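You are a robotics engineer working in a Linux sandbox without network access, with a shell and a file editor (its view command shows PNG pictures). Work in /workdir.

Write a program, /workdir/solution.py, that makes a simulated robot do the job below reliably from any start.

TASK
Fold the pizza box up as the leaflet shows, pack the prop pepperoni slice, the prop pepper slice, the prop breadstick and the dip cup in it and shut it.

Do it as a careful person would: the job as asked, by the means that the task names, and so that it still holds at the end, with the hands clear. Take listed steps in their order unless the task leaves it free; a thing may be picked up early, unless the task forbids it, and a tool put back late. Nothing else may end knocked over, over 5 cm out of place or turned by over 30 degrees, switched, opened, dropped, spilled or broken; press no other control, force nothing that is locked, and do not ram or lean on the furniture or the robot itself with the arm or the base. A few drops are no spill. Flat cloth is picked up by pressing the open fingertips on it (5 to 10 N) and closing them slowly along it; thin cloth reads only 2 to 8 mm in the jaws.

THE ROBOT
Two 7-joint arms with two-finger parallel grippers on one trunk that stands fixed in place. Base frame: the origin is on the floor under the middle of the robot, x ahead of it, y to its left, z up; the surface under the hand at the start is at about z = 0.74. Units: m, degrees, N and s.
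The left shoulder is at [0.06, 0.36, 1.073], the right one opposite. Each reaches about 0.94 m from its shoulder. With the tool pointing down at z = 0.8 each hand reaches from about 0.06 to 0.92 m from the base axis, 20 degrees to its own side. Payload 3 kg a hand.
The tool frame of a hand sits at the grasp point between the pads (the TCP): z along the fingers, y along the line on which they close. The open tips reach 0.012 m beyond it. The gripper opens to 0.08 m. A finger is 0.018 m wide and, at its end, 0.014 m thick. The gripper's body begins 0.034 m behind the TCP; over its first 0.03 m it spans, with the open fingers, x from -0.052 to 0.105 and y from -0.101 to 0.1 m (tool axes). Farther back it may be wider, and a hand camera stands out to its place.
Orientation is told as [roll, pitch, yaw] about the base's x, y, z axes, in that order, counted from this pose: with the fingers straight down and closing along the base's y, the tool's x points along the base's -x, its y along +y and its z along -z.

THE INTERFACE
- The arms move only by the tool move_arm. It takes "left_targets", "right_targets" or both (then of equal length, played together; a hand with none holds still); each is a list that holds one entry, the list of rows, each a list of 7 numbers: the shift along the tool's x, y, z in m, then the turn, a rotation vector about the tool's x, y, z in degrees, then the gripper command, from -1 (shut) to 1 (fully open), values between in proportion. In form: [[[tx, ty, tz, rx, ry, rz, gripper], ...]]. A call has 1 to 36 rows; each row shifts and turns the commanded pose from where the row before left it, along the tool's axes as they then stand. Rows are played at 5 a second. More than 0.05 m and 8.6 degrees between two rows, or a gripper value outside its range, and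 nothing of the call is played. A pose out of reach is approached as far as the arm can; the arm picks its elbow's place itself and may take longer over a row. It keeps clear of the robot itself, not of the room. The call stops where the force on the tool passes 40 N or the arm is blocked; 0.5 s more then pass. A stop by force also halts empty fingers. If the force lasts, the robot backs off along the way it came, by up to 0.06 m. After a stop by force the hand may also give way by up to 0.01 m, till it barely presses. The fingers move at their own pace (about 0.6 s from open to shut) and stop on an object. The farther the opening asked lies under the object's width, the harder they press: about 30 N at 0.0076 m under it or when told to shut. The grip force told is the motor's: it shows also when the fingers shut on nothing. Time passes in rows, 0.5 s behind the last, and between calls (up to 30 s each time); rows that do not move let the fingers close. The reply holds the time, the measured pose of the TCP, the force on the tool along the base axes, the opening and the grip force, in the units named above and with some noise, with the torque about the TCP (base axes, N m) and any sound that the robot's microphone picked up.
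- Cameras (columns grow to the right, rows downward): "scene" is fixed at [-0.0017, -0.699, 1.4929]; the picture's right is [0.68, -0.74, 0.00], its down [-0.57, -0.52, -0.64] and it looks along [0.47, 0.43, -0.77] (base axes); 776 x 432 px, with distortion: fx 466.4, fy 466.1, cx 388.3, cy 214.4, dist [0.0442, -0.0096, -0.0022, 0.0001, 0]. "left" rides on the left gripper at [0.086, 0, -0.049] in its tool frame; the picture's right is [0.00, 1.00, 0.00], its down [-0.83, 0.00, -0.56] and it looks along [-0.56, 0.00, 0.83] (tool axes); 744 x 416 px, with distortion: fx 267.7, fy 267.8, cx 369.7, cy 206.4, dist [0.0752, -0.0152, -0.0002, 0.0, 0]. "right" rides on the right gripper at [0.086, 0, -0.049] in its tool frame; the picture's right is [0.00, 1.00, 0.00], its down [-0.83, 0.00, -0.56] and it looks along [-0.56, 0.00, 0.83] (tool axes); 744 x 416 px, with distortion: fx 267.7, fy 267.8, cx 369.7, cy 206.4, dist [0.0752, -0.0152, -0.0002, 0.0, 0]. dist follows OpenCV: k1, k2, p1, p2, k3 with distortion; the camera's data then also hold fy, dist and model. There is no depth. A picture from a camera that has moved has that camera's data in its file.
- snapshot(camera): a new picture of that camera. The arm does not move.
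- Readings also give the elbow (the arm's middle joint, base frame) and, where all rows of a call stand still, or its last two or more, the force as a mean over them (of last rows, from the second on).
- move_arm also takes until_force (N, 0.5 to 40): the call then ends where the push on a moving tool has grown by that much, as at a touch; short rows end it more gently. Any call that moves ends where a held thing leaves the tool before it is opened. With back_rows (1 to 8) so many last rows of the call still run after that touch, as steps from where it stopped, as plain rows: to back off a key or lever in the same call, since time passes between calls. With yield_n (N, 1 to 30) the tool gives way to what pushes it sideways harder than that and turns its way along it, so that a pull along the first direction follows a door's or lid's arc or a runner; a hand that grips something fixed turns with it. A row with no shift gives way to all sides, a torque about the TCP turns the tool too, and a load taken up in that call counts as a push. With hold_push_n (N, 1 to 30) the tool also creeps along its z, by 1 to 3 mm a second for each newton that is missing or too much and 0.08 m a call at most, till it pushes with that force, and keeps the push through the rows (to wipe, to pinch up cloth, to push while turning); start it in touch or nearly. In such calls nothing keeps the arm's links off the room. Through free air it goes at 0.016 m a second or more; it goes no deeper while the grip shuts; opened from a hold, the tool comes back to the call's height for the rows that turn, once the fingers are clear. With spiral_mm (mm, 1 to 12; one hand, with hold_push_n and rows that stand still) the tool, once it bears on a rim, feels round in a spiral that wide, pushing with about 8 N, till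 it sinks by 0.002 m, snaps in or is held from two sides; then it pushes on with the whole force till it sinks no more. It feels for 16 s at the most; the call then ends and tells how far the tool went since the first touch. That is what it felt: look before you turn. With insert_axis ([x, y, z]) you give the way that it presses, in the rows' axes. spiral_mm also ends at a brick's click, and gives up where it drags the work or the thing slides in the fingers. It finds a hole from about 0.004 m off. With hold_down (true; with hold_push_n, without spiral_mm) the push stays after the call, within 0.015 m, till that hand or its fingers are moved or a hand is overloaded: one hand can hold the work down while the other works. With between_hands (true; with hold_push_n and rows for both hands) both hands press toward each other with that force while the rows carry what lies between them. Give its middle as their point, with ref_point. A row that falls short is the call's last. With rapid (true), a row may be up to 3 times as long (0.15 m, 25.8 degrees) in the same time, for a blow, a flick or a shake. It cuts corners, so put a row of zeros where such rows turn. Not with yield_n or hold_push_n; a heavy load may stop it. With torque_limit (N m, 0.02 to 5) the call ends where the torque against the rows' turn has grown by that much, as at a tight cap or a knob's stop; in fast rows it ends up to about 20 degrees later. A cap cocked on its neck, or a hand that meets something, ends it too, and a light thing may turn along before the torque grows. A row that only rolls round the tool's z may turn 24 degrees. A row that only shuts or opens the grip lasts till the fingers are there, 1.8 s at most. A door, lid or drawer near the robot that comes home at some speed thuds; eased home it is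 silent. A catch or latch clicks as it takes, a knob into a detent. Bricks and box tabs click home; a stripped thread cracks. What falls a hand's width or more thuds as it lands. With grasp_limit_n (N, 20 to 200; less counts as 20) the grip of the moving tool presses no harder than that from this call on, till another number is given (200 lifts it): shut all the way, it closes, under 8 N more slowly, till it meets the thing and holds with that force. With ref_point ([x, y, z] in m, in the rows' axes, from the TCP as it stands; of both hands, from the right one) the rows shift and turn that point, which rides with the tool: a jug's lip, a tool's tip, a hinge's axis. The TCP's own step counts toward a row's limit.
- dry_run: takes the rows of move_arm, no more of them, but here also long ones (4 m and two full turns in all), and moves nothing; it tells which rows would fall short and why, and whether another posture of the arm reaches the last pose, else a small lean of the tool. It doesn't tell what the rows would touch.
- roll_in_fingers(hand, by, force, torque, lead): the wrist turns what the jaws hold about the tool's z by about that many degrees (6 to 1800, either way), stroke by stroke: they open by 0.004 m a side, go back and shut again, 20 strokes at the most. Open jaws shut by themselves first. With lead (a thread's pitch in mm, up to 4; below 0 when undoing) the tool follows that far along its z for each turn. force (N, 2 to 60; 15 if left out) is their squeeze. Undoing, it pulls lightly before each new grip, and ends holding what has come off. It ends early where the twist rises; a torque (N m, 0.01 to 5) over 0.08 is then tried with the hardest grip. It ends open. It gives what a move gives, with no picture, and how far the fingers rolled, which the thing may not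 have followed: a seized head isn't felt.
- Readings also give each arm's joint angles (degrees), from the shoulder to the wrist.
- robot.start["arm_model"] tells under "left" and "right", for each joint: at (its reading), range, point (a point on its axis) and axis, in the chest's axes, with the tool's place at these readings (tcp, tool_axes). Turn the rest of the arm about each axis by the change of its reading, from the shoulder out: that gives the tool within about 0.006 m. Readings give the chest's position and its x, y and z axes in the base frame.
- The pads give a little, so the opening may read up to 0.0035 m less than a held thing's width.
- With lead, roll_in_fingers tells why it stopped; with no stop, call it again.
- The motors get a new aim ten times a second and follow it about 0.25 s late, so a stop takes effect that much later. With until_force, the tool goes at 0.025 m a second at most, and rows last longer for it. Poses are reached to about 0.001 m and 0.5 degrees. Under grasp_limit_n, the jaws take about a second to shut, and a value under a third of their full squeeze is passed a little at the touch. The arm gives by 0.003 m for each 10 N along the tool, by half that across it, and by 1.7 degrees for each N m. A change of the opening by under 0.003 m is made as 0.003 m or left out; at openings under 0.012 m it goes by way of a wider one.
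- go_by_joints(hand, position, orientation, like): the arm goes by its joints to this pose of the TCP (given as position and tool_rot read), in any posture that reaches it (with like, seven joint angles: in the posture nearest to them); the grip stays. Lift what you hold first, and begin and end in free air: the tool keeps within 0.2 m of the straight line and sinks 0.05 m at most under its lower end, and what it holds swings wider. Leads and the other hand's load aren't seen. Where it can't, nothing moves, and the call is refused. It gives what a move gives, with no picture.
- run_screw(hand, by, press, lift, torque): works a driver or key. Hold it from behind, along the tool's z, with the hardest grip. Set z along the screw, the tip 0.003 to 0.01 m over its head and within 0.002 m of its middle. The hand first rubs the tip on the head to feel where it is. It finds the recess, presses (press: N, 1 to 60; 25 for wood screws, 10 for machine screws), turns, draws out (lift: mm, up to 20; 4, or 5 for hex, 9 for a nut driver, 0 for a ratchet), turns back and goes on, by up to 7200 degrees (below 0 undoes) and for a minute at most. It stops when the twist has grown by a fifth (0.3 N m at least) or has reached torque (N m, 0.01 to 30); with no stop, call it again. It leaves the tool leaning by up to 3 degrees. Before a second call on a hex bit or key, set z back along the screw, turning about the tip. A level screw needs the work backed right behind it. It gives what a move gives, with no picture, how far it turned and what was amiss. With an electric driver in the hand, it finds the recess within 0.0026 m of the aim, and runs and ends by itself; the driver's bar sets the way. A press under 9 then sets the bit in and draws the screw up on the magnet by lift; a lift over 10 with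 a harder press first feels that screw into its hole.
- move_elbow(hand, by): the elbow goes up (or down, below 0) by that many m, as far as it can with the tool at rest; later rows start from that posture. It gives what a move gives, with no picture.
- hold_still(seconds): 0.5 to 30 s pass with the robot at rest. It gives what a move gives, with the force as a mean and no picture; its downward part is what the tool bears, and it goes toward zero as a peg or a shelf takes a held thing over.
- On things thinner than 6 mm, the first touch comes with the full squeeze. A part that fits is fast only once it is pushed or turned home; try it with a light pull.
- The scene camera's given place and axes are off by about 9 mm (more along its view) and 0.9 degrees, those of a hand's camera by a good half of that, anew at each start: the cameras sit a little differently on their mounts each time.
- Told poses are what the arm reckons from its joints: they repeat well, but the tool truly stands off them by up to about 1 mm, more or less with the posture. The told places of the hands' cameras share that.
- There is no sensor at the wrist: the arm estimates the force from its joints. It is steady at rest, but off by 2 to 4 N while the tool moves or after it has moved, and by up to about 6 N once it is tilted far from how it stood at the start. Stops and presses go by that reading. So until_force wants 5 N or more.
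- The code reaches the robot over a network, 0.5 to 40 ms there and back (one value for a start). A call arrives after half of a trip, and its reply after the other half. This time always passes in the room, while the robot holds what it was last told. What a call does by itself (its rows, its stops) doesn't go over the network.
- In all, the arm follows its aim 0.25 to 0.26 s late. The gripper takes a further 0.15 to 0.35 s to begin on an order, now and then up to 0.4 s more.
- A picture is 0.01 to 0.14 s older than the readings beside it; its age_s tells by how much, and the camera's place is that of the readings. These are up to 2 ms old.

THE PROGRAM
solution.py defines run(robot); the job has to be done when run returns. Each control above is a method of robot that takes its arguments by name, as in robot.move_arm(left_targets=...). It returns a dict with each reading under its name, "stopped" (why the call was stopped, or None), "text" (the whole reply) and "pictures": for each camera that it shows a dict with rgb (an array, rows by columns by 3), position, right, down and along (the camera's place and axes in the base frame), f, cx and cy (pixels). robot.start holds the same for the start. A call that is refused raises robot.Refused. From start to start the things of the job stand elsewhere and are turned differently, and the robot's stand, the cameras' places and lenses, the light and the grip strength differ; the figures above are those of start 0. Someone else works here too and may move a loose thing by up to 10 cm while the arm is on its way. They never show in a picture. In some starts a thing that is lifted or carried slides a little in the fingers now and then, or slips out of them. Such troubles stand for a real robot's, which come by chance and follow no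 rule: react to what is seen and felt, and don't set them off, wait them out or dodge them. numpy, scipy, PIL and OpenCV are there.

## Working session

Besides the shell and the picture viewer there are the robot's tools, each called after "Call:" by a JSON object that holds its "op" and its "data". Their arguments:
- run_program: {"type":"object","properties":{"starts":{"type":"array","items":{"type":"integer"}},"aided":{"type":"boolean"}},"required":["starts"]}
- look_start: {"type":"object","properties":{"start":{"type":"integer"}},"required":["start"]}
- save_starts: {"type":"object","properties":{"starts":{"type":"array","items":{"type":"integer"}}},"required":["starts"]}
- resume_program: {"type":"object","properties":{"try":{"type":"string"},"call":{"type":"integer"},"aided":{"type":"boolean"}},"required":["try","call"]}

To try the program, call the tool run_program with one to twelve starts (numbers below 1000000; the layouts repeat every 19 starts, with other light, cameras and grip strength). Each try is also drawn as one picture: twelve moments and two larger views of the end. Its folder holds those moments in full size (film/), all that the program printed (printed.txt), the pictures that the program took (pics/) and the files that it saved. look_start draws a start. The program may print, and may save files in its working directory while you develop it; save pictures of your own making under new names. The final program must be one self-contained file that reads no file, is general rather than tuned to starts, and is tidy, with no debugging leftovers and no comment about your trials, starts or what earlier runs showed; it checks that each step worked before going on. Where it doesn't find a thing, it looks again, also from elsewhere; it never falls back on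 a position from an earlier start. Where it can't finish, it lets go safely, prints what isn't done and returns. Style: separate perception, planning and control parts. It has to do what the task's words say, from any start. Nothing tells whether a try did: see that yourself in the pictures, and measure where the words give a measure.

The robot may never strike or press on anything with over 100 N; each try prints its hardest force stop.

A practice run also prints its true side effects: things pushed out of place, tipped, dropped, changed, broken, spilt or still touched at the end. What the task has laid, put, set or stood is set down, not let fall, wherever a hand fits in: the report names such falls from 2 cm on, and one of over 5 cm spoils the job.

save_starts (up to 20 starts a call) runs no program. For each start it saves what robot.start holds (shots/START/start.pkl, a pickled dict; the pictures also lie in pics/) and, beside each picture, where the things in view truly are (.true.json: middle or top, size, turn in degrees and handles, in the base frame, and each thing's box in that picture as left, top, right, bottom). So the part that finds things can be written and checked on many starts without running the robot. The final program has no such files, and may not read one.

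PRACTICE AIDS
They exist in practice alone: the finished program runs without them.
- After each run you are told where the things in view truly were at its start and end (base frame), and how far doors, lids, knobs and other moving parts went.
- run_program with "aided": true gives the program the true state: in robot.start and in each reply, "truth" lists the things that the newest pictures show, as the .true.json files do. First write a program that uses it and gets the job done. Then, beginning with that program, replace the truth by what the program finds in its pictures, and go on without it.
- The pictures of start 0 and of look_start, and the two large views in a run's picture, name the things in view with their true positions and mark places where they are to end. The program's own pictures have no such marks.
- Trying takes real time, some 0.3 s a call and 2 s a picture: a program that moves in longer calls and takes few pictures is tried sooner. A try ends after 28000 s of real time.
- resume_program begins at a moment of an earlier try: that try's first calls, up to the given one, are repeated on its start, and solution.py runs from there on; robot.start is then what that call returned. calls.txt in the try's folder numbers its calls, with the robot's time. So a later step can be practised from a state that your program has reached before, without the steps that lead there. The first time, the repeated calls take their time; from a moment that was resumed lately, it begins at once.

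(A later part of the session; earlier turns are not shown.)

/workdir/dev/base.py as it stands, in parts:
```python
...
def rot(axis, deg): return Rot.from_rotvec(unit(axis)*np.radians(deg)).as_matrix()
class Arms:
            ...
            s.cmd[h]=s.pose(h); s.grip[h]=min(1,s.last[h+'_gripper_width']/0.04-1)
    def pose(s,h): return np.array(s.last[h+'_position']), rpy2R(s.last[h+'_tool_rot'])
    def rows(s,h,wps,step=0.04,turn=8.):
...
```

Call:
{"op": "run_program", "data": {"starts": [4], "aided": true}}

```text
start 4: the program ran to its end; ended at 20 s after 21 calls; force stops 0; side effects: none; picture: runs/003_start4/film.png
truly, at the start (base frame, m): pizza box middle [0.577, -0.093, 0.741], turned 178.0 degrees; prop pepperoni slice middle [0.571, 0.389, 0.751], turned 32.0 degrees; pizza box inside top [0.577, -0.095, 0.743], turned 178.0 degrees; prop pepper slice middle [0.692, 0.187, 0.751], turned -151.0 degrees; prop breadstick middle [0.502, 0.203, 0.751], turned -101.0 degrees; dip cup middle [0.365, 0.243, 0.753], turned 131.0 degrees; pizza box right side middle [0.46, -0.09, 0.741], turned to 0.0 degrees (shut 90.0, open 0.0); pizza box right back ear middle [0.457, -0.211, 0.741], turned to 0.0 degrees (shut 90.0, open 0.0); pizza box back wall middle [0.574, -0.215, 0.741], turned to -0.0 degrees (shut 90.0, open 0.0); pizza box right front ear middle [0.463, 0.033, 0.741], turned to -0.0 degrees (shut 90.0, open 0.0); pizza box front wall middle [0.58, 0.029, 0.741], turned to -0.0 degrees (shut 90.0, open 0.0); pizza box right lid wing middle [0.463, -0.333, 0.741], turned to 0.0 degrees (shut 90.0, open 0.0); pizza box left side middle [0.694, -0.096, 0.741], turned to 0.0 degrees (shut 90.0, open 0.0); pizza box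 lid middle [0.57, -0.332, 0.741], turned to 0.0 degrees (shut 90.0, open 0.0); pizza box left back ear middle [0.691, -0.218, 0.741], turned to 0.0 degrees (shut 90.0, open 0.0); pizza box wall top middle [0.581, 0.058, 0.741], turned to -0.0 degrees (shut 90.0, open 0.0)
truly, at the end (base frame, m): pizza box middle [0.577, -0.093, 0.741], turned 178.0 degrees; prop pepperoni slice middle [0.571, 0.389, 0.751], turned 32.0 degrees; prop pepper slice middle [0.692, 0.187, 0.751], turned -151.0 degrees; prop breadstick middle [0.502, 0.203, 0.751], turned -101.0 degrees; pizza box left lid wing middle [0.677, -0.338, 0.741], turned to 0.0 degrees (shut 90.0, open 0.0); pizza box lid flap middle [0.567, -0.444, 0.741], turned to 0.0 degrees (shut 90.0, open 0.0); pizza box lid middle [0.57, -0.332, 0.741], turned to 0.0 degrees (shut 90.0, open 0.0); pizza box left back ear middle [0.691, -0.218, 0.741], turned to 0.0 degrees (shut 90.0, open 0.0); pizza box right lid wing middle [0.463, -0.333, 0.741], turned to 0.0 degrees (shut 90.0, open 0.0); pizza box back wall middle [0.574, -0.215, 0.741], turned to -0.0 degrees (shut 90.0, open 0.0); pizza box right back ear middle [0.457, -0.211, 0.741], turned to 0.0 degrees (shut 90.0, open 0.0); pizza box left side middle [0.694, -0.096, 0.741], turned to 0.0 degrees (shut 90.0, open 0.0); pizza box right side middle [0.46, -0.09, 0.741], turned to 0.0 degrees (shut 90.0, open 0.0); leaflet middle [0.891, -0.099, 0.873], turned -89.0 degrees; pizza box left front ear middle [0.697, 0.026, 0.741], turned to -0.0 degrees (shut 90.0, open 0.0); pizza box front wall middle [0.58, 0.029, 0.741], turned to -0.0 degrees (shut 90.0, open 0.0)
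truly, parts that move: pizza box right side turns from 90 (shut) to 0 (open) degrees: 0 at the start, 0 to 0 on the way, 0 at the end; pizza box right back ear turns from 90 (shut) to 0 (open) degrees: 0 at the start, 0 to 0 on the way, 0 at the end; pizza box back wall turns from 90 (shut) to 0 (open) degrees: -0 at the start, -0 to -0 on the way, -0 at the end; pizza box right front ear turns from 90 (shut) to 0 (open) degrees: -0 at the start, -0 to -0 on the way, -0 at the end; pizza box front wall turns from 90 (shut) to 0 (open) degrees: -0 at the start, -0 to -0 on the way, -0 at the end; pizza box right lid wing turns from 90 (shut) to 0 (open) degrees: 0 at the start, 0 to 0 on the way, 0 at the end; pizza box left side turns from 90 (shut) to 0 (open) degrees: 0 at the start, 0 to 0 on the way, 0 at the end; pizza box lid turns from 90 (shut) to 0 (open) degrees: 0 at the start, 0 to 0 on the way, 0 at the end
-0.095, 0.741], 'now': 0.0, 'shut_open': [90.0, 0.0]}
{'name': 'pizza box left front ear', 'centre': [0.697, 0.026, 0.741], 'handles': [[0.688, 0.049, 0.741]], 'moves': 'turns', 'axis': [1.0, -0.03, 0.0], 'pivot': [0.697, -0.003, 0.741], 'now': -0.0, 'shut_open': [90.0, 0.0]}
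{'name': 'pizza box inner wall', 'centre': [0.582, 0.087, 0.741], 'handles': [[0.582, 0.104, 0.741]], 'moves': 'turns', 'axis': [1.0, -0.03, 0.0], 'pivot': [0.581, 0.061, 0.741], 'now': 0.0, 'shut_open': [90.0, 0.0]}
{'name': 'pizza box right side', 'centre': [0.46, -0.09, 0.741], 'moves': 'turns', 'axis': [0.03, 1.0, 0.0], 'pivot': [0.485, -0.09, 0.741], 'now': 0.0, 'shut_open': [90.0, 0.0]}
{'name': 'pizza box right front ear', 'centre': [0.463, 0.033, 0.741], 'handles': [[0.468, 0.055, 0.741]], 'moves': 'turns', 'axis': [1.0, -0.03, 0.0], 'pivot': [0.462, 0.004, 0.741], 'now': -0.0, 'shut_open': [90.0, 0.0]}
{'name': 'pizza box back wall', 'centre': [0.574, -0.215, 0.741], 'moves': 'turns', 'axis': [-1.0, 0.03, 0.0], 'pivot': [0.574, -0.189, 0.741], 'now': -0.0, 'shut_open': [90.0, 0.0]}
{'name': 'pizza box left back ear', 'centre': [0.691, -0.218, 0.741], 'handles': [[0.68, -0.239, 0.741]], 'moves': 'turns', 'axis': [-1.0, 0.03, 0.0], 'pivot': [0.692, -0.189, 0.741], 'now': 0.0, 'shut_open': [90.0, 0.0]}
{'name': 'pizza box right back ear', 'centre': [0.457, -0.211, 0.741], 'handles': [[0.46, -0.233, 0.741]], 'moves': 'turns', 'axis': [-1.0, 0.03, 0.0], 'pivot': [0.457, -0.183, 0.741], 'now': 0.0, 'shut_open': [90.0, 0.0]}
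{'name': 'pizza box lid', 'centre': [0.57, -0.332, 0.741], 'moves': 'turns', 'axis': [-1.0, 0.03, 0.0], 'pivot': [0.573, -0.24, 0.741], 'now': 0.0, 'shut_open': [90.0, 0.0]}
{'name': 'pizza box left lid wing', 'centre': [0.677, -0.338, 0.741], 'handles': [[0.692, -0.351, 0.741]], 'moves': 'turns', 'axis': [-0.03, -1.0, 0.0], 'pivot': [0.657, -0.335, 0.741], 'now': 0.0, 'shut_open': [90.0, 0.0]}
{'name': 'pizza box right lid wing', 'centre': [0.463, -0.333, 0.741], 'handles': [[0.448, -0.344, 0.741]], 'moves': 'turns', 'axis': [0.03, 1.0, 0.0], 'pivot': [0.483, -0.33, 0.741], 'now': 0.0, 'shut_open': [90.0, 0.0]}
{'name': 'pizza box lid flap', 'centre': [0.567, -0.444, 0.741], 'handles': [[0.567, -0.458, 0.741]], 'moves': 'turns', 'axis': [-1.0, 0.03, 0.0], 'pivot': [0.568, -0.423, 0.741], 'now': 0.0, 'shut_open': [90.0, 0.0]}
{'name': 'leaflet', 'centre': [0.891, -0.099, 0.873], 'size': [0.42, 0.193, 0.265], 'yaw': -89.0, 'tilt': 0, 'foot_top_z': [0.74, 1.005]}
```

```bash
cd /workdir; cat > dev/tools.py <<'EOF'
import json,cv2,glob,numpy as np,sys
sys.path.insert(0,'/workdir/dev')
from base import *
def load(f):
    d=json.load(open(f.replace('.png','.json')))
    d={k:(np.array(v) if isinstance(v,list) else v) for k,v in d.items()}
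    d['rgb']=cv2.imread(f)[:,:,::-1].copy(); return d
def proj(c,P):
    Q=(np.asarray(P,float)-c['position'])@np.c_[c['right'],c['down'],c['along']]
    x=Q[...,0]/Q[...,2]; y=Q[...,1]/Q[...,2]; k1,k2,p1,p2,k3=c['dist']; r=x*x+y*y
    s=1+k1*r+k2*r*r+k3*r**3
    u=c['f']*(x*s+2*p1*x*y+p2*(r+2*x*x))+c['cx']; v=c['fy']*(y*s+p1*(r+2*y*y)+2*p2*x*y)+c['cy']
    bad=(Q[...,2]<0.01)|(r>4)
    return np.stack([np.where(bad,-1e4,u),np.where(bad,-1e4,v)],-1)
EOF
cat > dev/mos.py <<'EOF'
from tools import *
fs=sorted(glob.glob('/workdir/runs/003_start4/pics/*right.png'))[1:]
B=rot([0,0,1],-1.65); c=np.array([0.577,-0.093,0.743])
def ortho(f,u0,u1,v0,v1,s):
    U,V=np.meshgrid(np.arange(u0,u1,s),np.arange(v1,v0,-s))
    P=c+np.stack([U,V,0*U],-1)@B.T
    cam=load(f); m=proj(cam,P).astype(np.float32)
    im=cv2.remap(cam['rgb'][:,:,::-1].copy(),m[...,0],m[...,1],cv2.INTER_CUBIC)
    for u in np.arange(np.ceil(u0*100),u1*100):
        x=int((u/100-u0)/s); cv2.line(im,(x,0),(x,8),(0,0,255)); 
        if u%2==0: cv2.putText(im,str(int(u*10)),(x-12,22),0,0.4,(0,0,255))
    for v in np.arange(np.ceil(v0*100),v1*100):
        y=int((v1-v/100)/s); cv2.line(im,(0,y),(8,y),(0,0,255)); 
        if v%2==0: cv2.putText(im,str(int(v*10)),(10,y+4),0,0.4,(0,0,255))
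    for u in np.arange(np.ceil(u0*100),u1*100):
        for v in np.arange(np.ceil(v0*100),v1*100):
            im[min(int((v1-v/100)/s),len(im)-1),min(int((u/100-u0)/s),im.shape[1]-1)]=(0,0,255)
    return im
s=0.00025
cv2.imwrite('/workdir/v/a.png',np.vstack([np.hstack([ortho(fs[2],-0.16,0.02,0.06,0.22,s),ortho(fs[3],-0.02,0.16,0.06,0.22,s)]),np.hstack([ortho(fs[6],-0.16,0.02,-0.22,-0.07,s),ortho(fs[7],-0.02,0.16,-0.22,-0.07,s)]),np.hstack([ortho(fs[8],-0.16,0.02,-0.39,-0.27,s),ortho(fs[9],-0.02,0.16,-0.39,-0.27,s)])]))
EOF
cd dev; python3 mos.py; grep "lid flap" ../runs/003_start4/printed.txt; head -10 ../runs/003_start4/printed.txt
```

```text
{'name': 'pizza box lid flap', 'centre': [0.567, -0.444, 0.741], 'handles': [[0.567, -0.458, 0.741]], 'moves': 'turns', 'axis': [-1.0, 0.03, 0.0], 'pivot': [0.568, -0.423, 0.741], 'now': 0.0, 'shut_open': [90.0, 0.0]}
[ 0.5965 -0.0437  0.9569] [ 0.     27.4194 -2.    ] [0.5964, -0.044, 0.9577] [0.0, 27.4, -2.2] None
[ 0.5878 -0.2935  0.9569] [ 0.     27.4194 -2.    ] [0.5877, -0.2928, 0.9572] [0.0, 27.4, -2.1] None
[0.5573 0.0378 0.8069] [-0.     27.4194 -2.    ] [0.5584, 0.0378, 0.8078] [0.1, 27.4, -2.2] None
[0.6773 0.0336 0.8069] [-0.     27.4194 -2.    ] [0.6614, 0.034, 0.8075] [0.0, 27.4, -2.2] None
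[ 0.5528 -0.0922  0.8069] [-0.     27.4194 -2.    ] [0.5363, -0.0924, 0.8074] [0.2, 27.5, -2.2] None
[ 0.6727 -0.0963  0.8069] [-0.     27.4194 -2.    ] [0.6568, -0.0963, 0.8067] [0.0, 27.8, -2.1] None
[ 0.5483 -0.2221  0.8069] [ 0.     27.4194 -2.    ] [0.5314, -0.2217, 0.8067] [0.1, 27.5, -2.2] None
[ 0.6682 -0.2263  0.8069] [ 0.     27.4194 -2.    ] [0.652, -0.2264, 0.807] [0.0, 27.6, -2.1] None
[ 0.542  -0.402   0.8069] [-0.     27.4194 -2.    ] [0.525, -0.4019, 0.8069] [0.2, 27.4, -2.1] None
[ 0.6619 -0.4062  0.8069] [-0.     27.4194 -2.    ] [0.6453, -0.4064, 0.8069] [0.0, 27.6, -2.1] None
```

View /workdir/v/a.png

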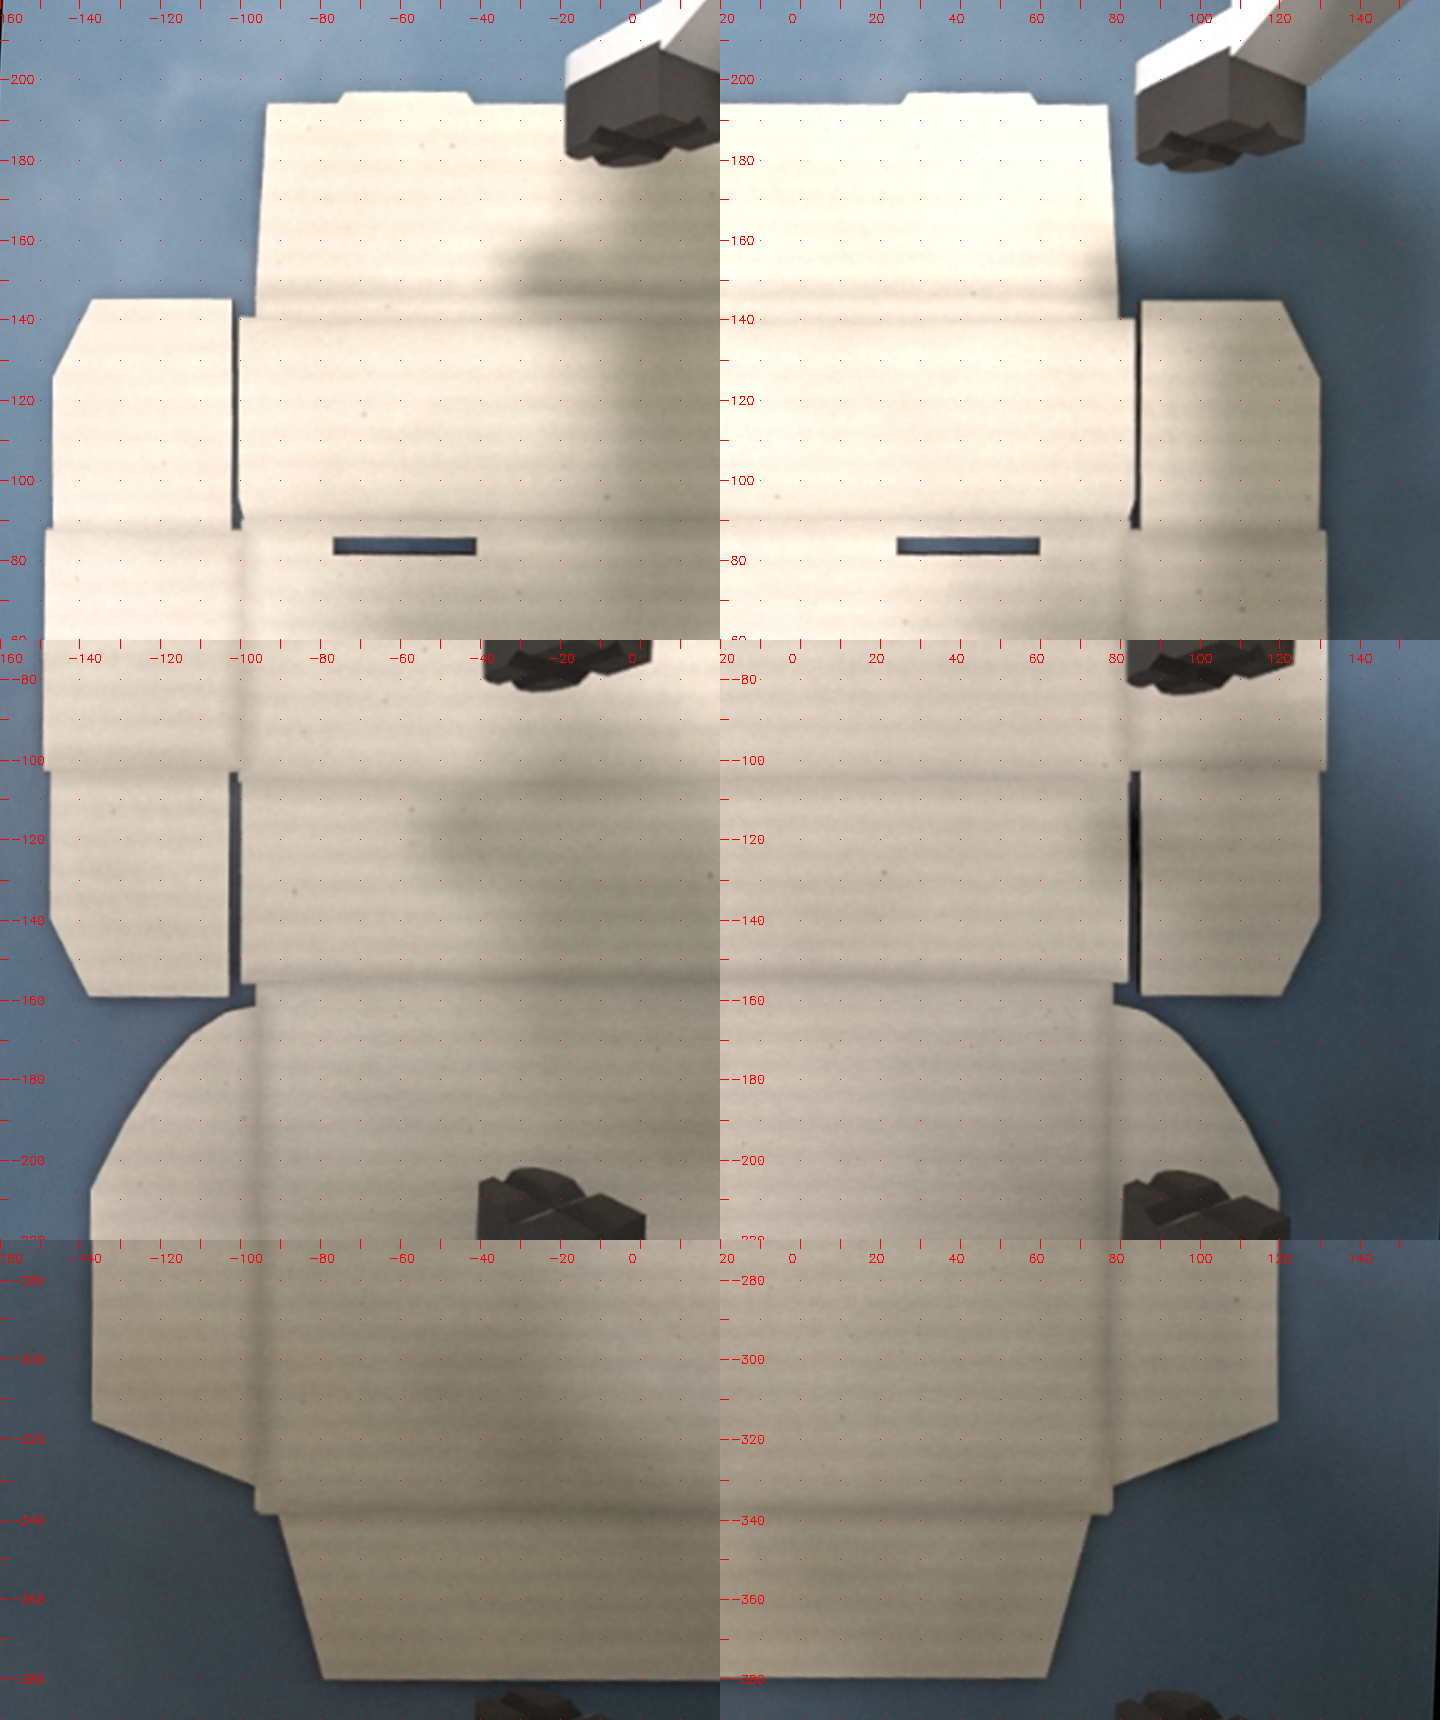

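```bash
cd /workdir
cat > dev/base.py <<'EOF'
import numpy as np, cv2, pickle, json
from scipy.spatial.transform import Rotation as Rot
np.set_printoptions(precision=4, suppress=True, linewidth=200)
R0 = np.diag([-1., 1., -1.])
def rpy2R(a): return Rot.from_euler('xyz', a, degrees=True).as_matrix() @ R0
def R2rpy(R): return Rot.from_matrix(R @ R0.T).as_euler('xyz', degrees=True)
def unit(v): v=np.asarray(v,float); return v/np.linalg.norm(v)
def rot(axis, deg): return Rot.from_rotvec(unit(axis)*np.radians(deg)).as_matrix()
X,Y,Z=np.eye(3)
def sind(a): return np.sin(np.radians(a))
def cosd(a): return np.cos(np.radians(a))
class Arms:
    def __init__(s, robot):
        s.r=robot; s.last=robot.start; s.grip={}
        s.cmd={}; s.verbose=True
        if 'left_position' not in s.last: s.last=robot.hold_still(seconds=0.5)
        for h in ('left','right'):
            s.cmd[h]=s.pose(h); w=s.last[h+'_gripper_width']; s.grip[h]=-1 if w<0.005 else min(1,w/0.04-1)
    def pose(s,h): return np.array(s.last[h+'_position']), rpy2R(s.last[h+'_tool_rot'])
    def rows(s,h,wps,step=0.04,turn=8.):
        p,R=s.cmd[h]; g=s.grip[h]; out=[]
        for wp in wps:
            q,Q=wp[0],wp[1]; g=wp[2] if len(wp)>2 and wp[2] is not None else g
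            q=p if q is None else np.asarray(q,float); Q=R if Q is None else Q
            rv=Rot.from_matrix(R.T@Q).as_rotvec()
            n=max(1,int(np.ceil(max(np.linalg.norm(q-p)/step,np.degrees(np.linalg.norm(rv))/turn)-1e-9)))
            d=(q-p)/n; dR=Rot.from_rotvec(rv/n).as_matrix()
            for i in range(n):
                out.append([*(R.T@d),*np.degrees(rv/n),g]); R=R@dR
            p,R=q,Q
        return [[float(x) for x in r] for r in out],(p,R),g
    def extra(s):
        return ' | '.join(l for l in s.last['text'].split('\n') if not l.startswith(('left_','right_','clock','chest','right joints','left joints')))
    def move(s,h,wps,step=0.04,turn=8.,**kw):
        rows,end,g=s.rows(h,wps,step,turn)
        for i in range(0,len(rows),36):
            s.last=s.r.move_arm(**{h+'_targets':[rows[i:i+36]]},**kw)
            if s.extra(): print('   !!',h,s.extra())
            if s.last['stopped']: break
        s.grip[h]=g
        p,R=s.pose(h)
        off=np.linalg.norm(p-end[0]); ang=np.degrees(np.linalg.norm(Rot.from_matrix(R.T@end[1]).as_rotvec()))
        if s.last['stopped'] or off>0.006 or ang>3 or 'hold_push_n' in kw:
            if 'hold_push_n' not in kw and 'until_force' not in kw: print('   !! off',h,(p-end[0])*1000,ang)
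            s.cmd[h]=(p,R)
        else: s.cmd[h]=end
        return s.last
    def snap(s,c):
        return s.r.snapshot(camera=c)
def lookR(cam_pos, target, up):
    a=unit(np.asarray(target,float)-cam_pos); d=-(np.asarray(up,float)); d=unit(d-a*(d@a)); r=np.cross(d,a)
    C=np.c_[r,d,a]
    T=np.c_[[0,1,0],unit([-0.8265,0,-0.563]),unit([-0.563,0,0.8265])]
    R=C@T.T
    return np.asarray(cam_pos)-R@np.array([0.086,0,-0.049]),R
SH={'left side':'FarS','right side':'NearS','left front ear':'FarFE','right front ear':'NearFE','left back ear':'FarBE','right back ear':'NearBE','front wall':'Front','wall top':'Top','inner wall':'Inner','back wall':'Back','lid':'Lid','left lid wing':'FarW','right lid wing':'NearW','lid flap':'Flap'}
class Dev(Arms):
    """box-frame helper, mm"""
    def frame(s,c,yaw): s.c=np.array([c[0],c[1],0.74]); s.B=rot(Z,yaw-180)
    def P(s,u,v,z): return s.c+s.B@np.array([u,v,z])/1000
    def O(s,yaw=0,lean=None,deg=0):
        R=rot(Z,yaw)@R0
        if lean is not None and deg: R=rot(np.cross(Z,[lean[0],lean[1],0]),deg)@R
        return s.B@R
    def at(s,p,R,g=None,off=(0,0,12)):
        return (s.P(*p)-R@np.array(off)/1000,R,g)
    def rep(s,h,tag='',off=(0,0,12)):
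        p,R=s.pose(h); q=s.B.T@(p+R@np.array(off)/1000-s.c)*1000
        print(f"{tag:14s} t={s.last['clock']:.0f} {h[0]} tip={np.round(q,1)} F={np.round(s.B.T@np.array(s.last[h+'_force']),1)} w={s.last[h+'_gripper_width']*1000:.1f}")
        return q
    def state(s,tag='',cams=('scene',),update=False):
        th={}
        for c in cams:
            for t in s.snap(c).get('truth',[]): th[t['name']]=t
        out=' '.join(f"{SH[n[10:]]}={t['now']:.0f}" for n,t in th.items() if n[10:] in SH and abs(t['now'])>0.5)
        b=th.get('pizza box')
        if b:
            out+=f" | box {np.round(s.B.T@(np.array(b['centre'])-s.c)*1000,1)} yaw {b['yaw']} tilt {b['tilt']}"
            if update: s.frame(b['centre'],b['yaw'])
        print(f'  STATE {tag}: {out}')
        return th
EOF
cat > dev/e1.py <<'EOF'
def run(robot):
    A=Dev(robot); A.frame([0.577,-0.093],178.35)
    Rl=A.O(0,(1,0.3),25); Rr=A.O(0)
    A.move('right',[A.at((-165,-60,120),Rr,-1)])
    A.move('left',[A.at((20,70,150),Rl,-1),A.at((20,70,15),Rl)])
    A.rep('left','above')
    A.move('left',[(None,None)]*2,hold_push_n=20,hold_down=True); A.rep('left','hold')
    A.move('right',[A.at((-160,-60,8),Rr)]); A.rep('right','above')
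    A.move('right',[A.at((-160,-60,-5),Rr)],step=0.001,until_force=6); q=A.rep('right','table')
    z0=q[2]
    A.move('right',[A.at((-160,-60,z0+1.0),Rr)]); A.rep('right','up')
    A.move('right',[A.at((-140,-60,z0+1.0),Rr)],step=0.001,until_force=6); q=A.rep('right','edge')
    A.state()
    u0=q[0]; r=49.5
    for a0,a1 in [(0,15),(15,30),(30,60)]:
        A.move('right',[A.at((u0+r*(1-cosd(a))+a/30,-60,z0+1+r*sind(a)),Rr) for a in np.linspace(a0,a1,6)[1:]]); A.rep('right',f'arc{a1}')
        A.state()
    A.move('right',[A.at((u0-10,-60,50),Rr)]); A.state('released')
    A.snap('right');A.snap('left')
EOF
cat dev/base.py dev/e1.py > solution.py
```

```text
(no output)
```

Call:
{"op": "run_program", "data": {"starts": [4], "aided": true}}

```text
start 4: the program ran to its end; ended at 19 s after 18 calls; force stops 0; side effects: pizza is still touched; picture: runs/004_start4/film.png
truly, at the start (base frame, m): pizza box middle [0.577, -0.093, 0.741], turned 178.0 degrees; prop pepperoni slice middle [0.571, 0.389, 0.751], turned 32.0 degrees; pizza box inside top [0.577, -0.095, 0.743], turned 178.0 degrees; prop pepper slice middle [0.692, 0.187, 0.751], turned -151.0 degrees; prop breadstick middle [0.502, 0.203, 0.751], turned -101.0 degrees; dip cup middle [0.365, 0.243, 0.753], turned 131.0 degrees; pizza box right side middle [0.46, -0.09, 0.741], turned to 0.0 degrees (shut 90.0, open 0.0); pizza box right back ear middle [0.457, -0.211, 0.741], turned to 0.0 degrees (shut 90.0, open 0.0); pizza box back wall middle [0.574, -0.215, 0.741], turned to -0.0 degrees (shut 90.0, open 0.0); pizza box right front ear middle [0.463, 0.033, 0.741], turned to -0.0 degrees (shut 90.0, open 0.0); pizza box front wall middle [0.58, 0.029, 0.741],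 turned to -0.0 degrees (shut 90.0, open 0.0); pizza box right lid wing middle [0.463, -0.333, 0.741], turned to 0.0 degrees (shut 90.0, open 0.0); pizza box left side middle [0.694, -0.096, 0.741], turned to 0.0 degrees (shut 90.0, open 0.0); pizza box lid middle [0.57, -0.332, 0.741], turned to 0.0 degrees (shut 90.0, open 0.0); pizza box left back ear middle [0.691, -0.218, 0.741], turned to 0.0 degrees (shut 90.0, open 0.0); pizza box wall top middle [0.581, 0.058, 0.741], turned to -0.0 degrees (shut 90.0, open 0.0)
truly, at the end (base frame, m): pizza box middle [0.577, -0.094, 0.741], turned 178.0 degrees; prop pepperoni slice middle [0.571, 0.389, 0.751], turned 32.0 degrees; pizza box inside top [0.577, -0.095, 0.743], turned 178.0 degrees; prop pepper slice middle [0.692, 0.187, 0.751], turned -151.0 degrees; prop breadstick middle [0.502, 0.203, 0.751], turned -101.0 degrees; dip cup middle [0.365, 0.243, 0.753], turned 131.0 degrees; pizza box front wall middle [0.58, 0.029, 0.741], turned to 0.0 degrees (shut 90.0, open 0.0); pizza box wall top middle [0.581, 0.057, 0.742], turned to -0.0 degrees (shut 90.0, open 0.0); pizza box right side middle [0.46, -0.091, 0.742], turned to 0.3 degrees (shut 90.0, open 0.0); pizza box right back ear middle [0.457, -0.212, 0.742], turned to 0.0 degrees (shut 90.0, open 0.0); pizza box left front ear middle [0.697, 0.026, 0.742], turned to 0.0 degrees (shut 90.0, open 0.0); pizza box inner wall middle [0.582, 0.086, 0.742], turned to -0.0 degrees (shut 90.0, open 0.0); pizza box left side middle [0.694, -0.097, 0.741], turned to 0.0 degrees (shut 90.0, open 0.0); pizza box right front ear middle [0.463, 0.032, 0.742], turned to 0.0 degrees (shut 90.0, open 0.0); pizza box back wall middle [0.574, -0.216, 0.741], turned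 to 0.0 degrees (shut 90.0, open 0.0); pizza box right lid wing middle [0.463, -0.333, 0.742], turned to 0.0 degrees (shut 90.0, open 0.0)
truly, parts that move: pizza box right side turns from 90 (shut) to 0 (open) degrees: 0 at the start, 0 to 0.3 on the way, 0.3 at the end; pizza box right back ear turns from 90 (shut) to 0 (open) degrees: 0 at the start, 0 to 0 on the way, 0 at the end; pizza box back wall turns from 90 (shut) to 0 (open) degrees: -0 at the start, -0 to -0 on the way, 0 at the end; pizza box right front ear turns from 90 (shut) to 0 (open) degrees: -0 at the start, -0 to -0 on the way, 0 at the end; pizza box front wall turns from 90 (shut) to 0 (open) degrees: -0 at the start, -0 to -0 on the way, 0 at the end; pizza box right lid wing turns from 90 (shut) to 0 (open) degrees: 0 at the start, 0 to 0 on the way, 0 at the end; pizza box left side turns from 90 (shut) to 0 (open) degrees: 0 at the start, 0 to 0 on the way, 0 at the end; pizza box lid turns from 90 (shut) to 0 (open) degrees: 0 at the start, 0 to 0 on the way, 0 at the end
above          t=5 l tip=[20.2 69.5 14.4] F=[-0.1  0.2  2. ] w=0.0
hold           t=6 l tip=[17.9 69.3  7.6] F=[-1.5  1.6  4.6] w=0.0
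above          t=7 r tip=[-160.5  -59.8    8.6] F=[-0.2  0.2  1.1] w=0.0
   !! right stopped in row 11 (right hand): the force on the tool changed by as much as was asked; the commanded pose now lies on the row's line, as far along as the tool got
table          t=10 r tip=[-160.9  -60.3    0. ] F=[-0.8 -0.8  1.5] w=0.0
up             t=10 r tip=[-159.9  -59.7    0.5] F=[-0.2 -1.2  0.6] w=0.0
   !! right stopped in row 11 (right hand): the force on the tool changed by as much as was asked; the commanded pose now lies on the row's line, as far along as the tool got
edge           t=13 r tip=[-151.8  -59.6    1.2] F=[-1.1  0.3 -0.2] w=0.0
  STATE :  | box [ 0. -1.  1.] yaw 178.0 tilt 0
arc15          t=15 r tip=[-149.5  -60.3   13.9] F=[-0.2 -0.7  0. ] w=0.0
  STATE :  | box [ 0. -1.  1.] yaw 178.0 tilt 0
arc30          t=16 r tip=[-144.4  -60.3   25.6] F=[-0.3 -0.5  0.9] w=0.0
  STATE :  | box [ 0. -1.  1.] yaw 178.0 tilt 0
arc60          t=18 r tip=[-124.7  -60.1   43.4] F=[-0.   0.1  0.2] w=0.0
  STATE :  | box [ 0. -1.  1.] yaw 178.0 tilt 0
  STATE released:  | box [ 0. -1.  1.] yaw 178.0 tilt 0
```

```bash
cd /workdir; cat > dev/e1.py <<'EOF'
def run(robot):
    A=Dev(robot); A.frame([0.577,-0.093],178.35)
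    Rl=A.O(0,(1,0.3),25); Rr=A.O(0)
    A.move('right',[A.at((-165,-60,120),Rr,-1)])
    A.move('left',[A.at((20,70,150),Rl,-1),A.at((20,70,10),Rl)])
    A.rep('left','above')
    A.move('left',[(None,None)]*12,hold_push_n=20,hold_down=True); A.rep('left','hold')
    A.move('right',[A.at((-160,-60,8),Rr),A.at((-160,-60,0.5),Rr)]); A.rep('right','above')
    for u in (-153,-152,-151,-150,-149):
        A.move('right',[A.at((u,-60,0.5),Rr),(None,None),(None,None)]); q=A.rep('right',f'edge {u}')
    A.rep('left','hold')
    A.state()
    u0=-149; r=49.5; z0=0.5
    for a0,a1 in [(0,5),(5,15),(15,30),(30,60)]:
        A.move('right',[A.at((u0+r*(1-cosd(a)),-60,z0+r*sind(a)),Rr) for a in np.linspace(a0,a1,6)[1:]]); A.rep('right',f'arc{a1}')
        A.state()
    A.move('right',[A.at((u0-10,-60,50),Rr)]); A.state('released')
    A.snap('right');A.snap('left')
EOF
cat dev/base.py dev/e1.py > solution.py
```

```text
(no output)
```

Call:
{"op": "run_program", "data": {"starts": [4], "aided": true}}

```text
start 4: the program ran to its end; ended at 22 s after 22 calls; force stops 0; side effects: pizza is still touched; picture: runs/005_start4/film.png
truly, at the start (base frame, m): pizza box middle [0.577, -0.093, 0.741], turned 178.0 degrees; prop pepperoni slice middle [0.571, 0.389, 0.751], turned 32.0 degrees; pizza box inside top [0.577, -0.095, 0.743], turned 178.0 degrees; prop pepper slice middle [0.692, 0.187, 0.751], turned -151.0 degrees; prop breadstick middle [0.502, 0.203, 0.751], turned -101.0 degrees; dip cup middle [0.365, 0.243, 0.753], turned 131.0 degrees; pizza box right side middle [0.46, -0.09, 0.741], turned to 0.0 degrees (shut 90.0, open 0.0); pizza box right back ear middle [0.457, -0.211, 0.741], turned to 0.0 degrees (shut 90.0, open 0.0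); pizza box back wall middle [0.574, -0.215, 0.741], turned to -0.0 degrees (shut 90.0, open 0.0); pizza box right front ear middle [0.463, 0.033, 0.741], turned to -0.0 degrees (shut 90.0, open 0.0); pizza box front wall middle [0.58, 0.029, 0.741], turned to -0.0 degrees (shut 90.0, open 0.0); pizza box right lid wing middle [0.463, -0.333, 0.741], turned to 0.0 degrees (shut 90.0, open 0.0); pizza box left side middle [0.694, -0.096, 0.741], turned to 0.0 degrees (shut 90.0, open 0.0); pizza box lid middle [0.57, -0.332, 0.741], turned to 0.0 degrees (shut 90.0, open 0.0); pizza box left back ear middle [0.691, -0.218, 0.741], turned to 0.0 degrees (shut 90.0, open 0.0); pizza box wall top middle [0.581, 0.058, 0.741], turned to -0.0 degrees (shut 90.0, open 0.0)
truly, at the end (base frame, m): pizza box middle [0.577, -0.094, 0.741], turned 179.0 degrees; prop pepperoni slice middle [0.571, 0.389, 0.751], turned 32.0 degrees; pizza box inside top [0.577, -0.095, 0.743], turned 179.0 degrees; prop pepper slice middle [0.692, 0.187, 0.751], turned -151.0 degrees; prop breadstick middle [0.502, 0.203, 0.751], turned -101.0 degrees; dip cup middle [0.365, 0.243, 0.753], turned 131.0 degrees; pizza box front wall middle [0.58, 0.029, 0.741], turned to 0.0 degrees (shut 90.0, open 0.0); pizza box wall top middle [0.581, 0.057, 0.742], turned to -0.0 degrees (shut 90.0, open 0.0); pizza box right side middle [0.46, -0.091, 0.742], turned to 1.4 degrees (shut 90.0, open 0.0); pizza box right back ear middle [0.457, -0.213, 0.742], turned to 0.0 degrees (shut 90.0, open 0.0); pizza box left front ear middle [0.697, 0.026, 0.742], turned to 0.0 degrees (shut 90.0, open 0.0); pizza box inner wall middle [0.581, 0.086, 0.742], turned to -0.0 degrees (shut 90.0, open 0.0); pizza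 box left side middle [0.694, -0.096, 0.741], turned to 0.0 degrees (shut 90.0, open 0.0); pizza box right front ear middle [0.463, 0.031, 0.742], turned to 0.0 degrees (shut 90.0, open 0.0); pizza box back wall middle [0.574, -0.216, 0.741], turned to 0.0 degrees (shut 90.0, open 0.0); pizza box right lid wing middle [0.465, -0.334, 0.742], turned to -0.0 degrees (shut 90.0, open 0.0)
truly, parts that move: pizza box right side turns from 90 (shut) to 0 (open) degrees: 0 at the start, 0 to 1.4 on the way, 1.4 at the end; pizza box right back ear turns from 90 (shut) to 0 (open) degrees: 0 at the start, 0 to 0 on the way, 0 at the end; pizza box back wall turns from 90 (shut) to 0 (open) degrees: -0 at the start, -0 to -0 on the way, 0 at the end; pizza box right front ear turns from 90 (shut) to 0 (open) degrees: -0 at the start, -0 to -0 on the way, 0 at the end; pizza box front wall turns from 90 (shut) to 0 (open) degrees: -0 at the start, -0 to -0 on the way, 0 at the end; pizza box right lid wing turns from 90 (shut) to 0 (open) degrees: 0 at the start, 0 to 0 on the way, -0 at the end; pizza box left side turns from 90 (shut) to 0 (open) degrees: 0 at the start, 0 to 0 on the way, 0 at the end; pizza box lid turns from 90 (shut) to 0 (open) degrees: 0 at the start, 0 to 0 on the way, 0 at the end
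above          t=5 l tip=[20.6 69.9 10.5] F=[0.2 0.2 2.2] w=0.0
hold           t=8 l tip=[20.2 69.9  7. ] F=[-0.5  5.7 20.3] w=0.0
above          t=9 r tip=[-160.1  -60.3    1.2] F=[-0.6 -0.5  0.8] w=0.0
edge -153      t=10 r tip=[-153.7  -60.3    1. ] F=[-0.3  0.7  1.1] w=0.0
edge -152      t=11 r tip=[-152.7  -59.5    1.1] F=[0.1 0.1 0.8] w=0.0
edge -151      t=12 r tip=[-151.6  -60.1    0.3] F=[-1.8  0.5  1.2] w=0.0
edge -150      t=14 r tip=[-151.5  -60.3    0.3] F=[-3.1  0.8  0.7] w=0.0
edge -149      t=15 r tip=[-151.4  -60.4    0.3] F=[-6.7 -0.7  1.9] w=0.0
hold           t=15 l tip=[20.1 69.7  6.8] F=[ 1.5  4.4 21. ] w=0.0
  STATE :  | box [0. 0. 1.] yaw 178.0 tilt 0
arc5           t=16 r tip=[-148.3  -60.3    5.3] F=[-0.8  0.2  1. ] w=0.0
  STATE : NearS=1 | box [ 0. -1.  1.] yaw 179.0 tilt 0
arc15          t=18 r tip=[-147.5  -60.    13.9] F=[-0.1 -0.4  0.1] w=0.0
  STATE : NearS=1 | box [ 0. -1.  1.] yaw 179.0 tilt 0
arc30          t=19 r tip=[-142.7  -60.1   25.6] F=[-0.6 -0.3  0.5] w=0.0
  STATE : NearS=1 | box [ 0. -1.  1.] yaw 179.0 tilt 0
arc60          t=21 r tip=[-125.   -60.2   43.7] F=[-1.1 -0.   0. ] w=0.0
  STATE : NearS=1 | box [ 0. -1.  1.] yaw 179.0 tilt 0
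  STATE released: NearS=1 | box [ 0. -1.  1.] yaw 179.0 tilt 0
```

```bash
cd /workdir; cat > dev/e1.py <<'EOF'
def run(robot):
    A=Dev(robot); A.frame([0.577,-0.093],178.35)
    tgt=np.array([0.5,0.0,0.9])
    A.move('right',[(tgt,rpy2R([30,0,0]),-0.4)])
    p,R=lookR(tgt+np.array([0,0.2,-0.0]),tgt,[0,0,1]); print(p,R2rpy(R))
    def look(dirv,d,up):
        p,R=lookR(tgt+unit(dirv)*d,tgt,up); print(p,R2rpy(R))
        A.move('left',[(p,R,1)]); A.snap('left')
    A.move('right',[(tgt,rpy2R([0,0,90]),-0.4)])
    look([0,1,0.1],0.2,[0,0,-1])
    look([0,1,0.1],0.15,[0,0,-1])
    A.move('right',[(tgt,rpy2R([40,0,0])@rot(Z,-90),-0.4)])
    A.snap('left')
    A.move('right',[(tgt,rpy2R([0,0,30]),-0.4)])
    A.snap('left')
    A.move('right',[(tgt,rpy2R([0,0,0]),-1)])
    A.snap('left')
EOF
cat dev/base.py dev/e1.py > solution.py
```

```text
(no output)
```

Call:
{"op": "run_program", "data": {"starts": [4]}}

```text
start 4: the program ran to its end; ended at 14 s after 12 calls; force stops 2, the hardest at 51 N; side effects: none; picture: runs/006_start4/film.png
truly, at the start (base frame, m): pizza box middle [0.577, -0.093, 0.741], turned 178.0 degrees; prop pepperoni slice middle [0.571, 0.389, 0.751], turned 32.0 degrees; pizza box inside top [0.577, -0.095, 0.743], turned 178.0 degrees; prop pepper slice middle [0.692, 0.187, 0.751], turned -151.0 degrees; prop breadstick middle [0.502, 0.203, 0.751], turned -101.0 degrees; dip cup middle [0.365, 0.243, 0.753], turned 131.0 degrees; pizza box right side middle [0.46, -0.09, 0.741], turned to 0.0 degrees (shut 90.0, open 0.0); pizza box right back ear middle [0.457, -0.211, 0.741], turned to 0.0 degrees (shut 90.0, open 0.0); pizza box back wall middle [0.574, -0.215, 0.741], turned to -0.0 degrees (shut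 90.0, open 0.0); pizza box right front ear middle [0.463, 0.033, 0.741], turned to -0.0 degrees (shut 90.0, open 0.0); pizza box front wall middle [0.58, 0.029, 0.741], turned to -0.0 degrees (shut 90.0, open 0.0); pizza box right lid wing middle [0.463, -0.333, 0.741], turned to 0.0 degrees (shut 90.0, open 0.0); pizza box left side middle [0.694, -0.096, 0.741], turned to 0.0 degrees (shut 90.0, open 0.0); pizza box lid middle [0.57, -0.332, 0.741], turned to 0.0 degrees (shut 90.0, open 0.0); pizza box left back ear middle [0.691, -0.218, 0.741], turned to 0.0 degrees (shut 90.0, open 0.0); pizza box wall top middle [0.581, 0.058, 0.741], turned to -0.0 degrees (shut 90.0, open 0.0)
truly, at the end (base frame, m): pizza box middle [0.577, -0.093, 0.741], turned 178.0 degrees; prop pepperoni slice middle [0.571, 0.389, 0.751], turned 32.0 degrees; pizza box inside top [0.577, -0.095, 0.743], turned 178.0 degrees; prop pepper slice middle [0.692, 0.187, 0.751], turned -151.0 degrees; prop breadstick middle [0.502, 0.203, 0.751], turned -101.0 degrees; dip cup middle [0.365, 0.243, 0.753], turned 131.0 degrees; pizza box right front ear middle [0.463, 0.033, 0.741], turned to -0.0 degrees (shut 90.0, open 0.0); pizza box right side middle [0.46, -0.09, 0.741], turned to 0.0 degrees (shut 90.0, open 0.0); pizza box front wall middle [0.58, 0.029, 0.741], turned to -0.0 degrees (shut 90.0, open 0.0); pizza box wall top middle [0.581, 0.058, 0.741], turned to -0.0 degrees (shut 90.0, open 0.0); pizza box inner wall middle [0.582, 0.087, 0.741], turned to 0.0 degrees (shut 90.0, open 0.0); pizza box right back ear middle [0.457, -0.211, 0.741], turned to 0.0 degrees (shut 90.0, open 0.0); pizza box left front ear middle [0.697, 0.026, 0.741], turned to -0.0 degrees (shut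 90.0, open 0.0); pizza box left side middle [0.694, -0.096, 0.741], turned to 0.0 degrees (shut 90.0, open 0.0); pizza box back wall middle [0.574, -0.215, 0.741], turned to -0.0 degrees (shut 90.0, open 0.0); pizza box left back ear middle [0.691, -0.218, 0.741], turned to 0.0 degrees (shut 90.0, open 0.0)
truly, parts that move: pizza box right side turns from 90 (shut) to 0 (open) degrees: 0 at the start, 0 to 0 on the way, 0 at the end; pizza box right back ear turns from 90 (shut) to 0 (open) degrees: 0 at the start, 0 to 0 on the way, 0 at the end; pizza box back wall turns from 90 (shut) to 0 (open) degrees: -0 at the start, -0 to -0 on the way, -0 at the end; pizza box right front ear turns from 90 (shut) to 0 (open) degrees: -0 at the start, -0 to -0 on the way, -0 at the end; pizza box front wall turns from 90 (shut) to 0 (open) degrees: -0 at the start, -0 to -0 on the way, -0 at the end; pizza box right lid wing turns from 90 (shut) to 0 (open) degrees: 0 at the start, 0 to 0 on the way, 0 at the end; pizza box left side turns from 90 (shut) to 0 (open) degrees: 0 at the start, 0 to 0 on the way, 0 at the end; pizza box lid turns from 90 (shut) to 0 (open) degrees: 0 at the start, 0 to 0 on the way, 0 at the end
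[0.5    0.1111 0.8565] [180.      55.7379 -90.    ]
[0.5    0.1062 0.9543] [  0.     -50.0273 -90.    ]
[0.5    0.0565 0.9494] [  0.     -50.0273 -90.    ]
   !! right stops so far: 1, the hardest at 47 N | stopped in row 9 (right hand): the force on the tool passed its limit at 47 N (the readings are from after the stop) (hand on the other arm); the commanded pose is now the measured one
   !! off right [-7.5 -4.3  0.9] 10.745507997526827
   !! right stops so far: 2, the hardest at 51 N | stopped in row 4 (right hand): the force on the tool passed its limit at 51 N (the readings are from after the stop) (hand on the other arm); the commanded pose is now the measured one
   !! off right [-13.2  -2.6   2.7] 22.77612833867684
```

```bash
cd /workdir; python3 -c "
import cv2,glob,numpy as np
fs=sorted(glob.glob('runs/006_start4/pics/*left.png'))[1:]
print(fs)
ims=[cv2.rotate(cv2.imread(f),cv2.ROTATE_180) for f in fs]
cv2.imwrite('v/a.png',np.vstack([np.hstack([cv2.resize(ims[1][120:280,270:480],None,fx=4,fy=4,interpolation=cv2.INTER_CUBIC),cv2.resize(ims[4][120:280,270:480],None,fx=4,fy=4,interpolation=cv2.INTER_CUBIC)]),np.hstack([cv2.resize(ims[0],(840,470)),cv2.resize(ims[2],(840,470))])]))
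"
```

```text
['runs/006_start4/pics/005_left.png', 'runs/006_start4/pics/007_left.png', 'runs/006_start4/pics/009_left.png', 'runs/006_start4/pics/012_left.png', 'runs/006_start4/pics/014_left.png']
```

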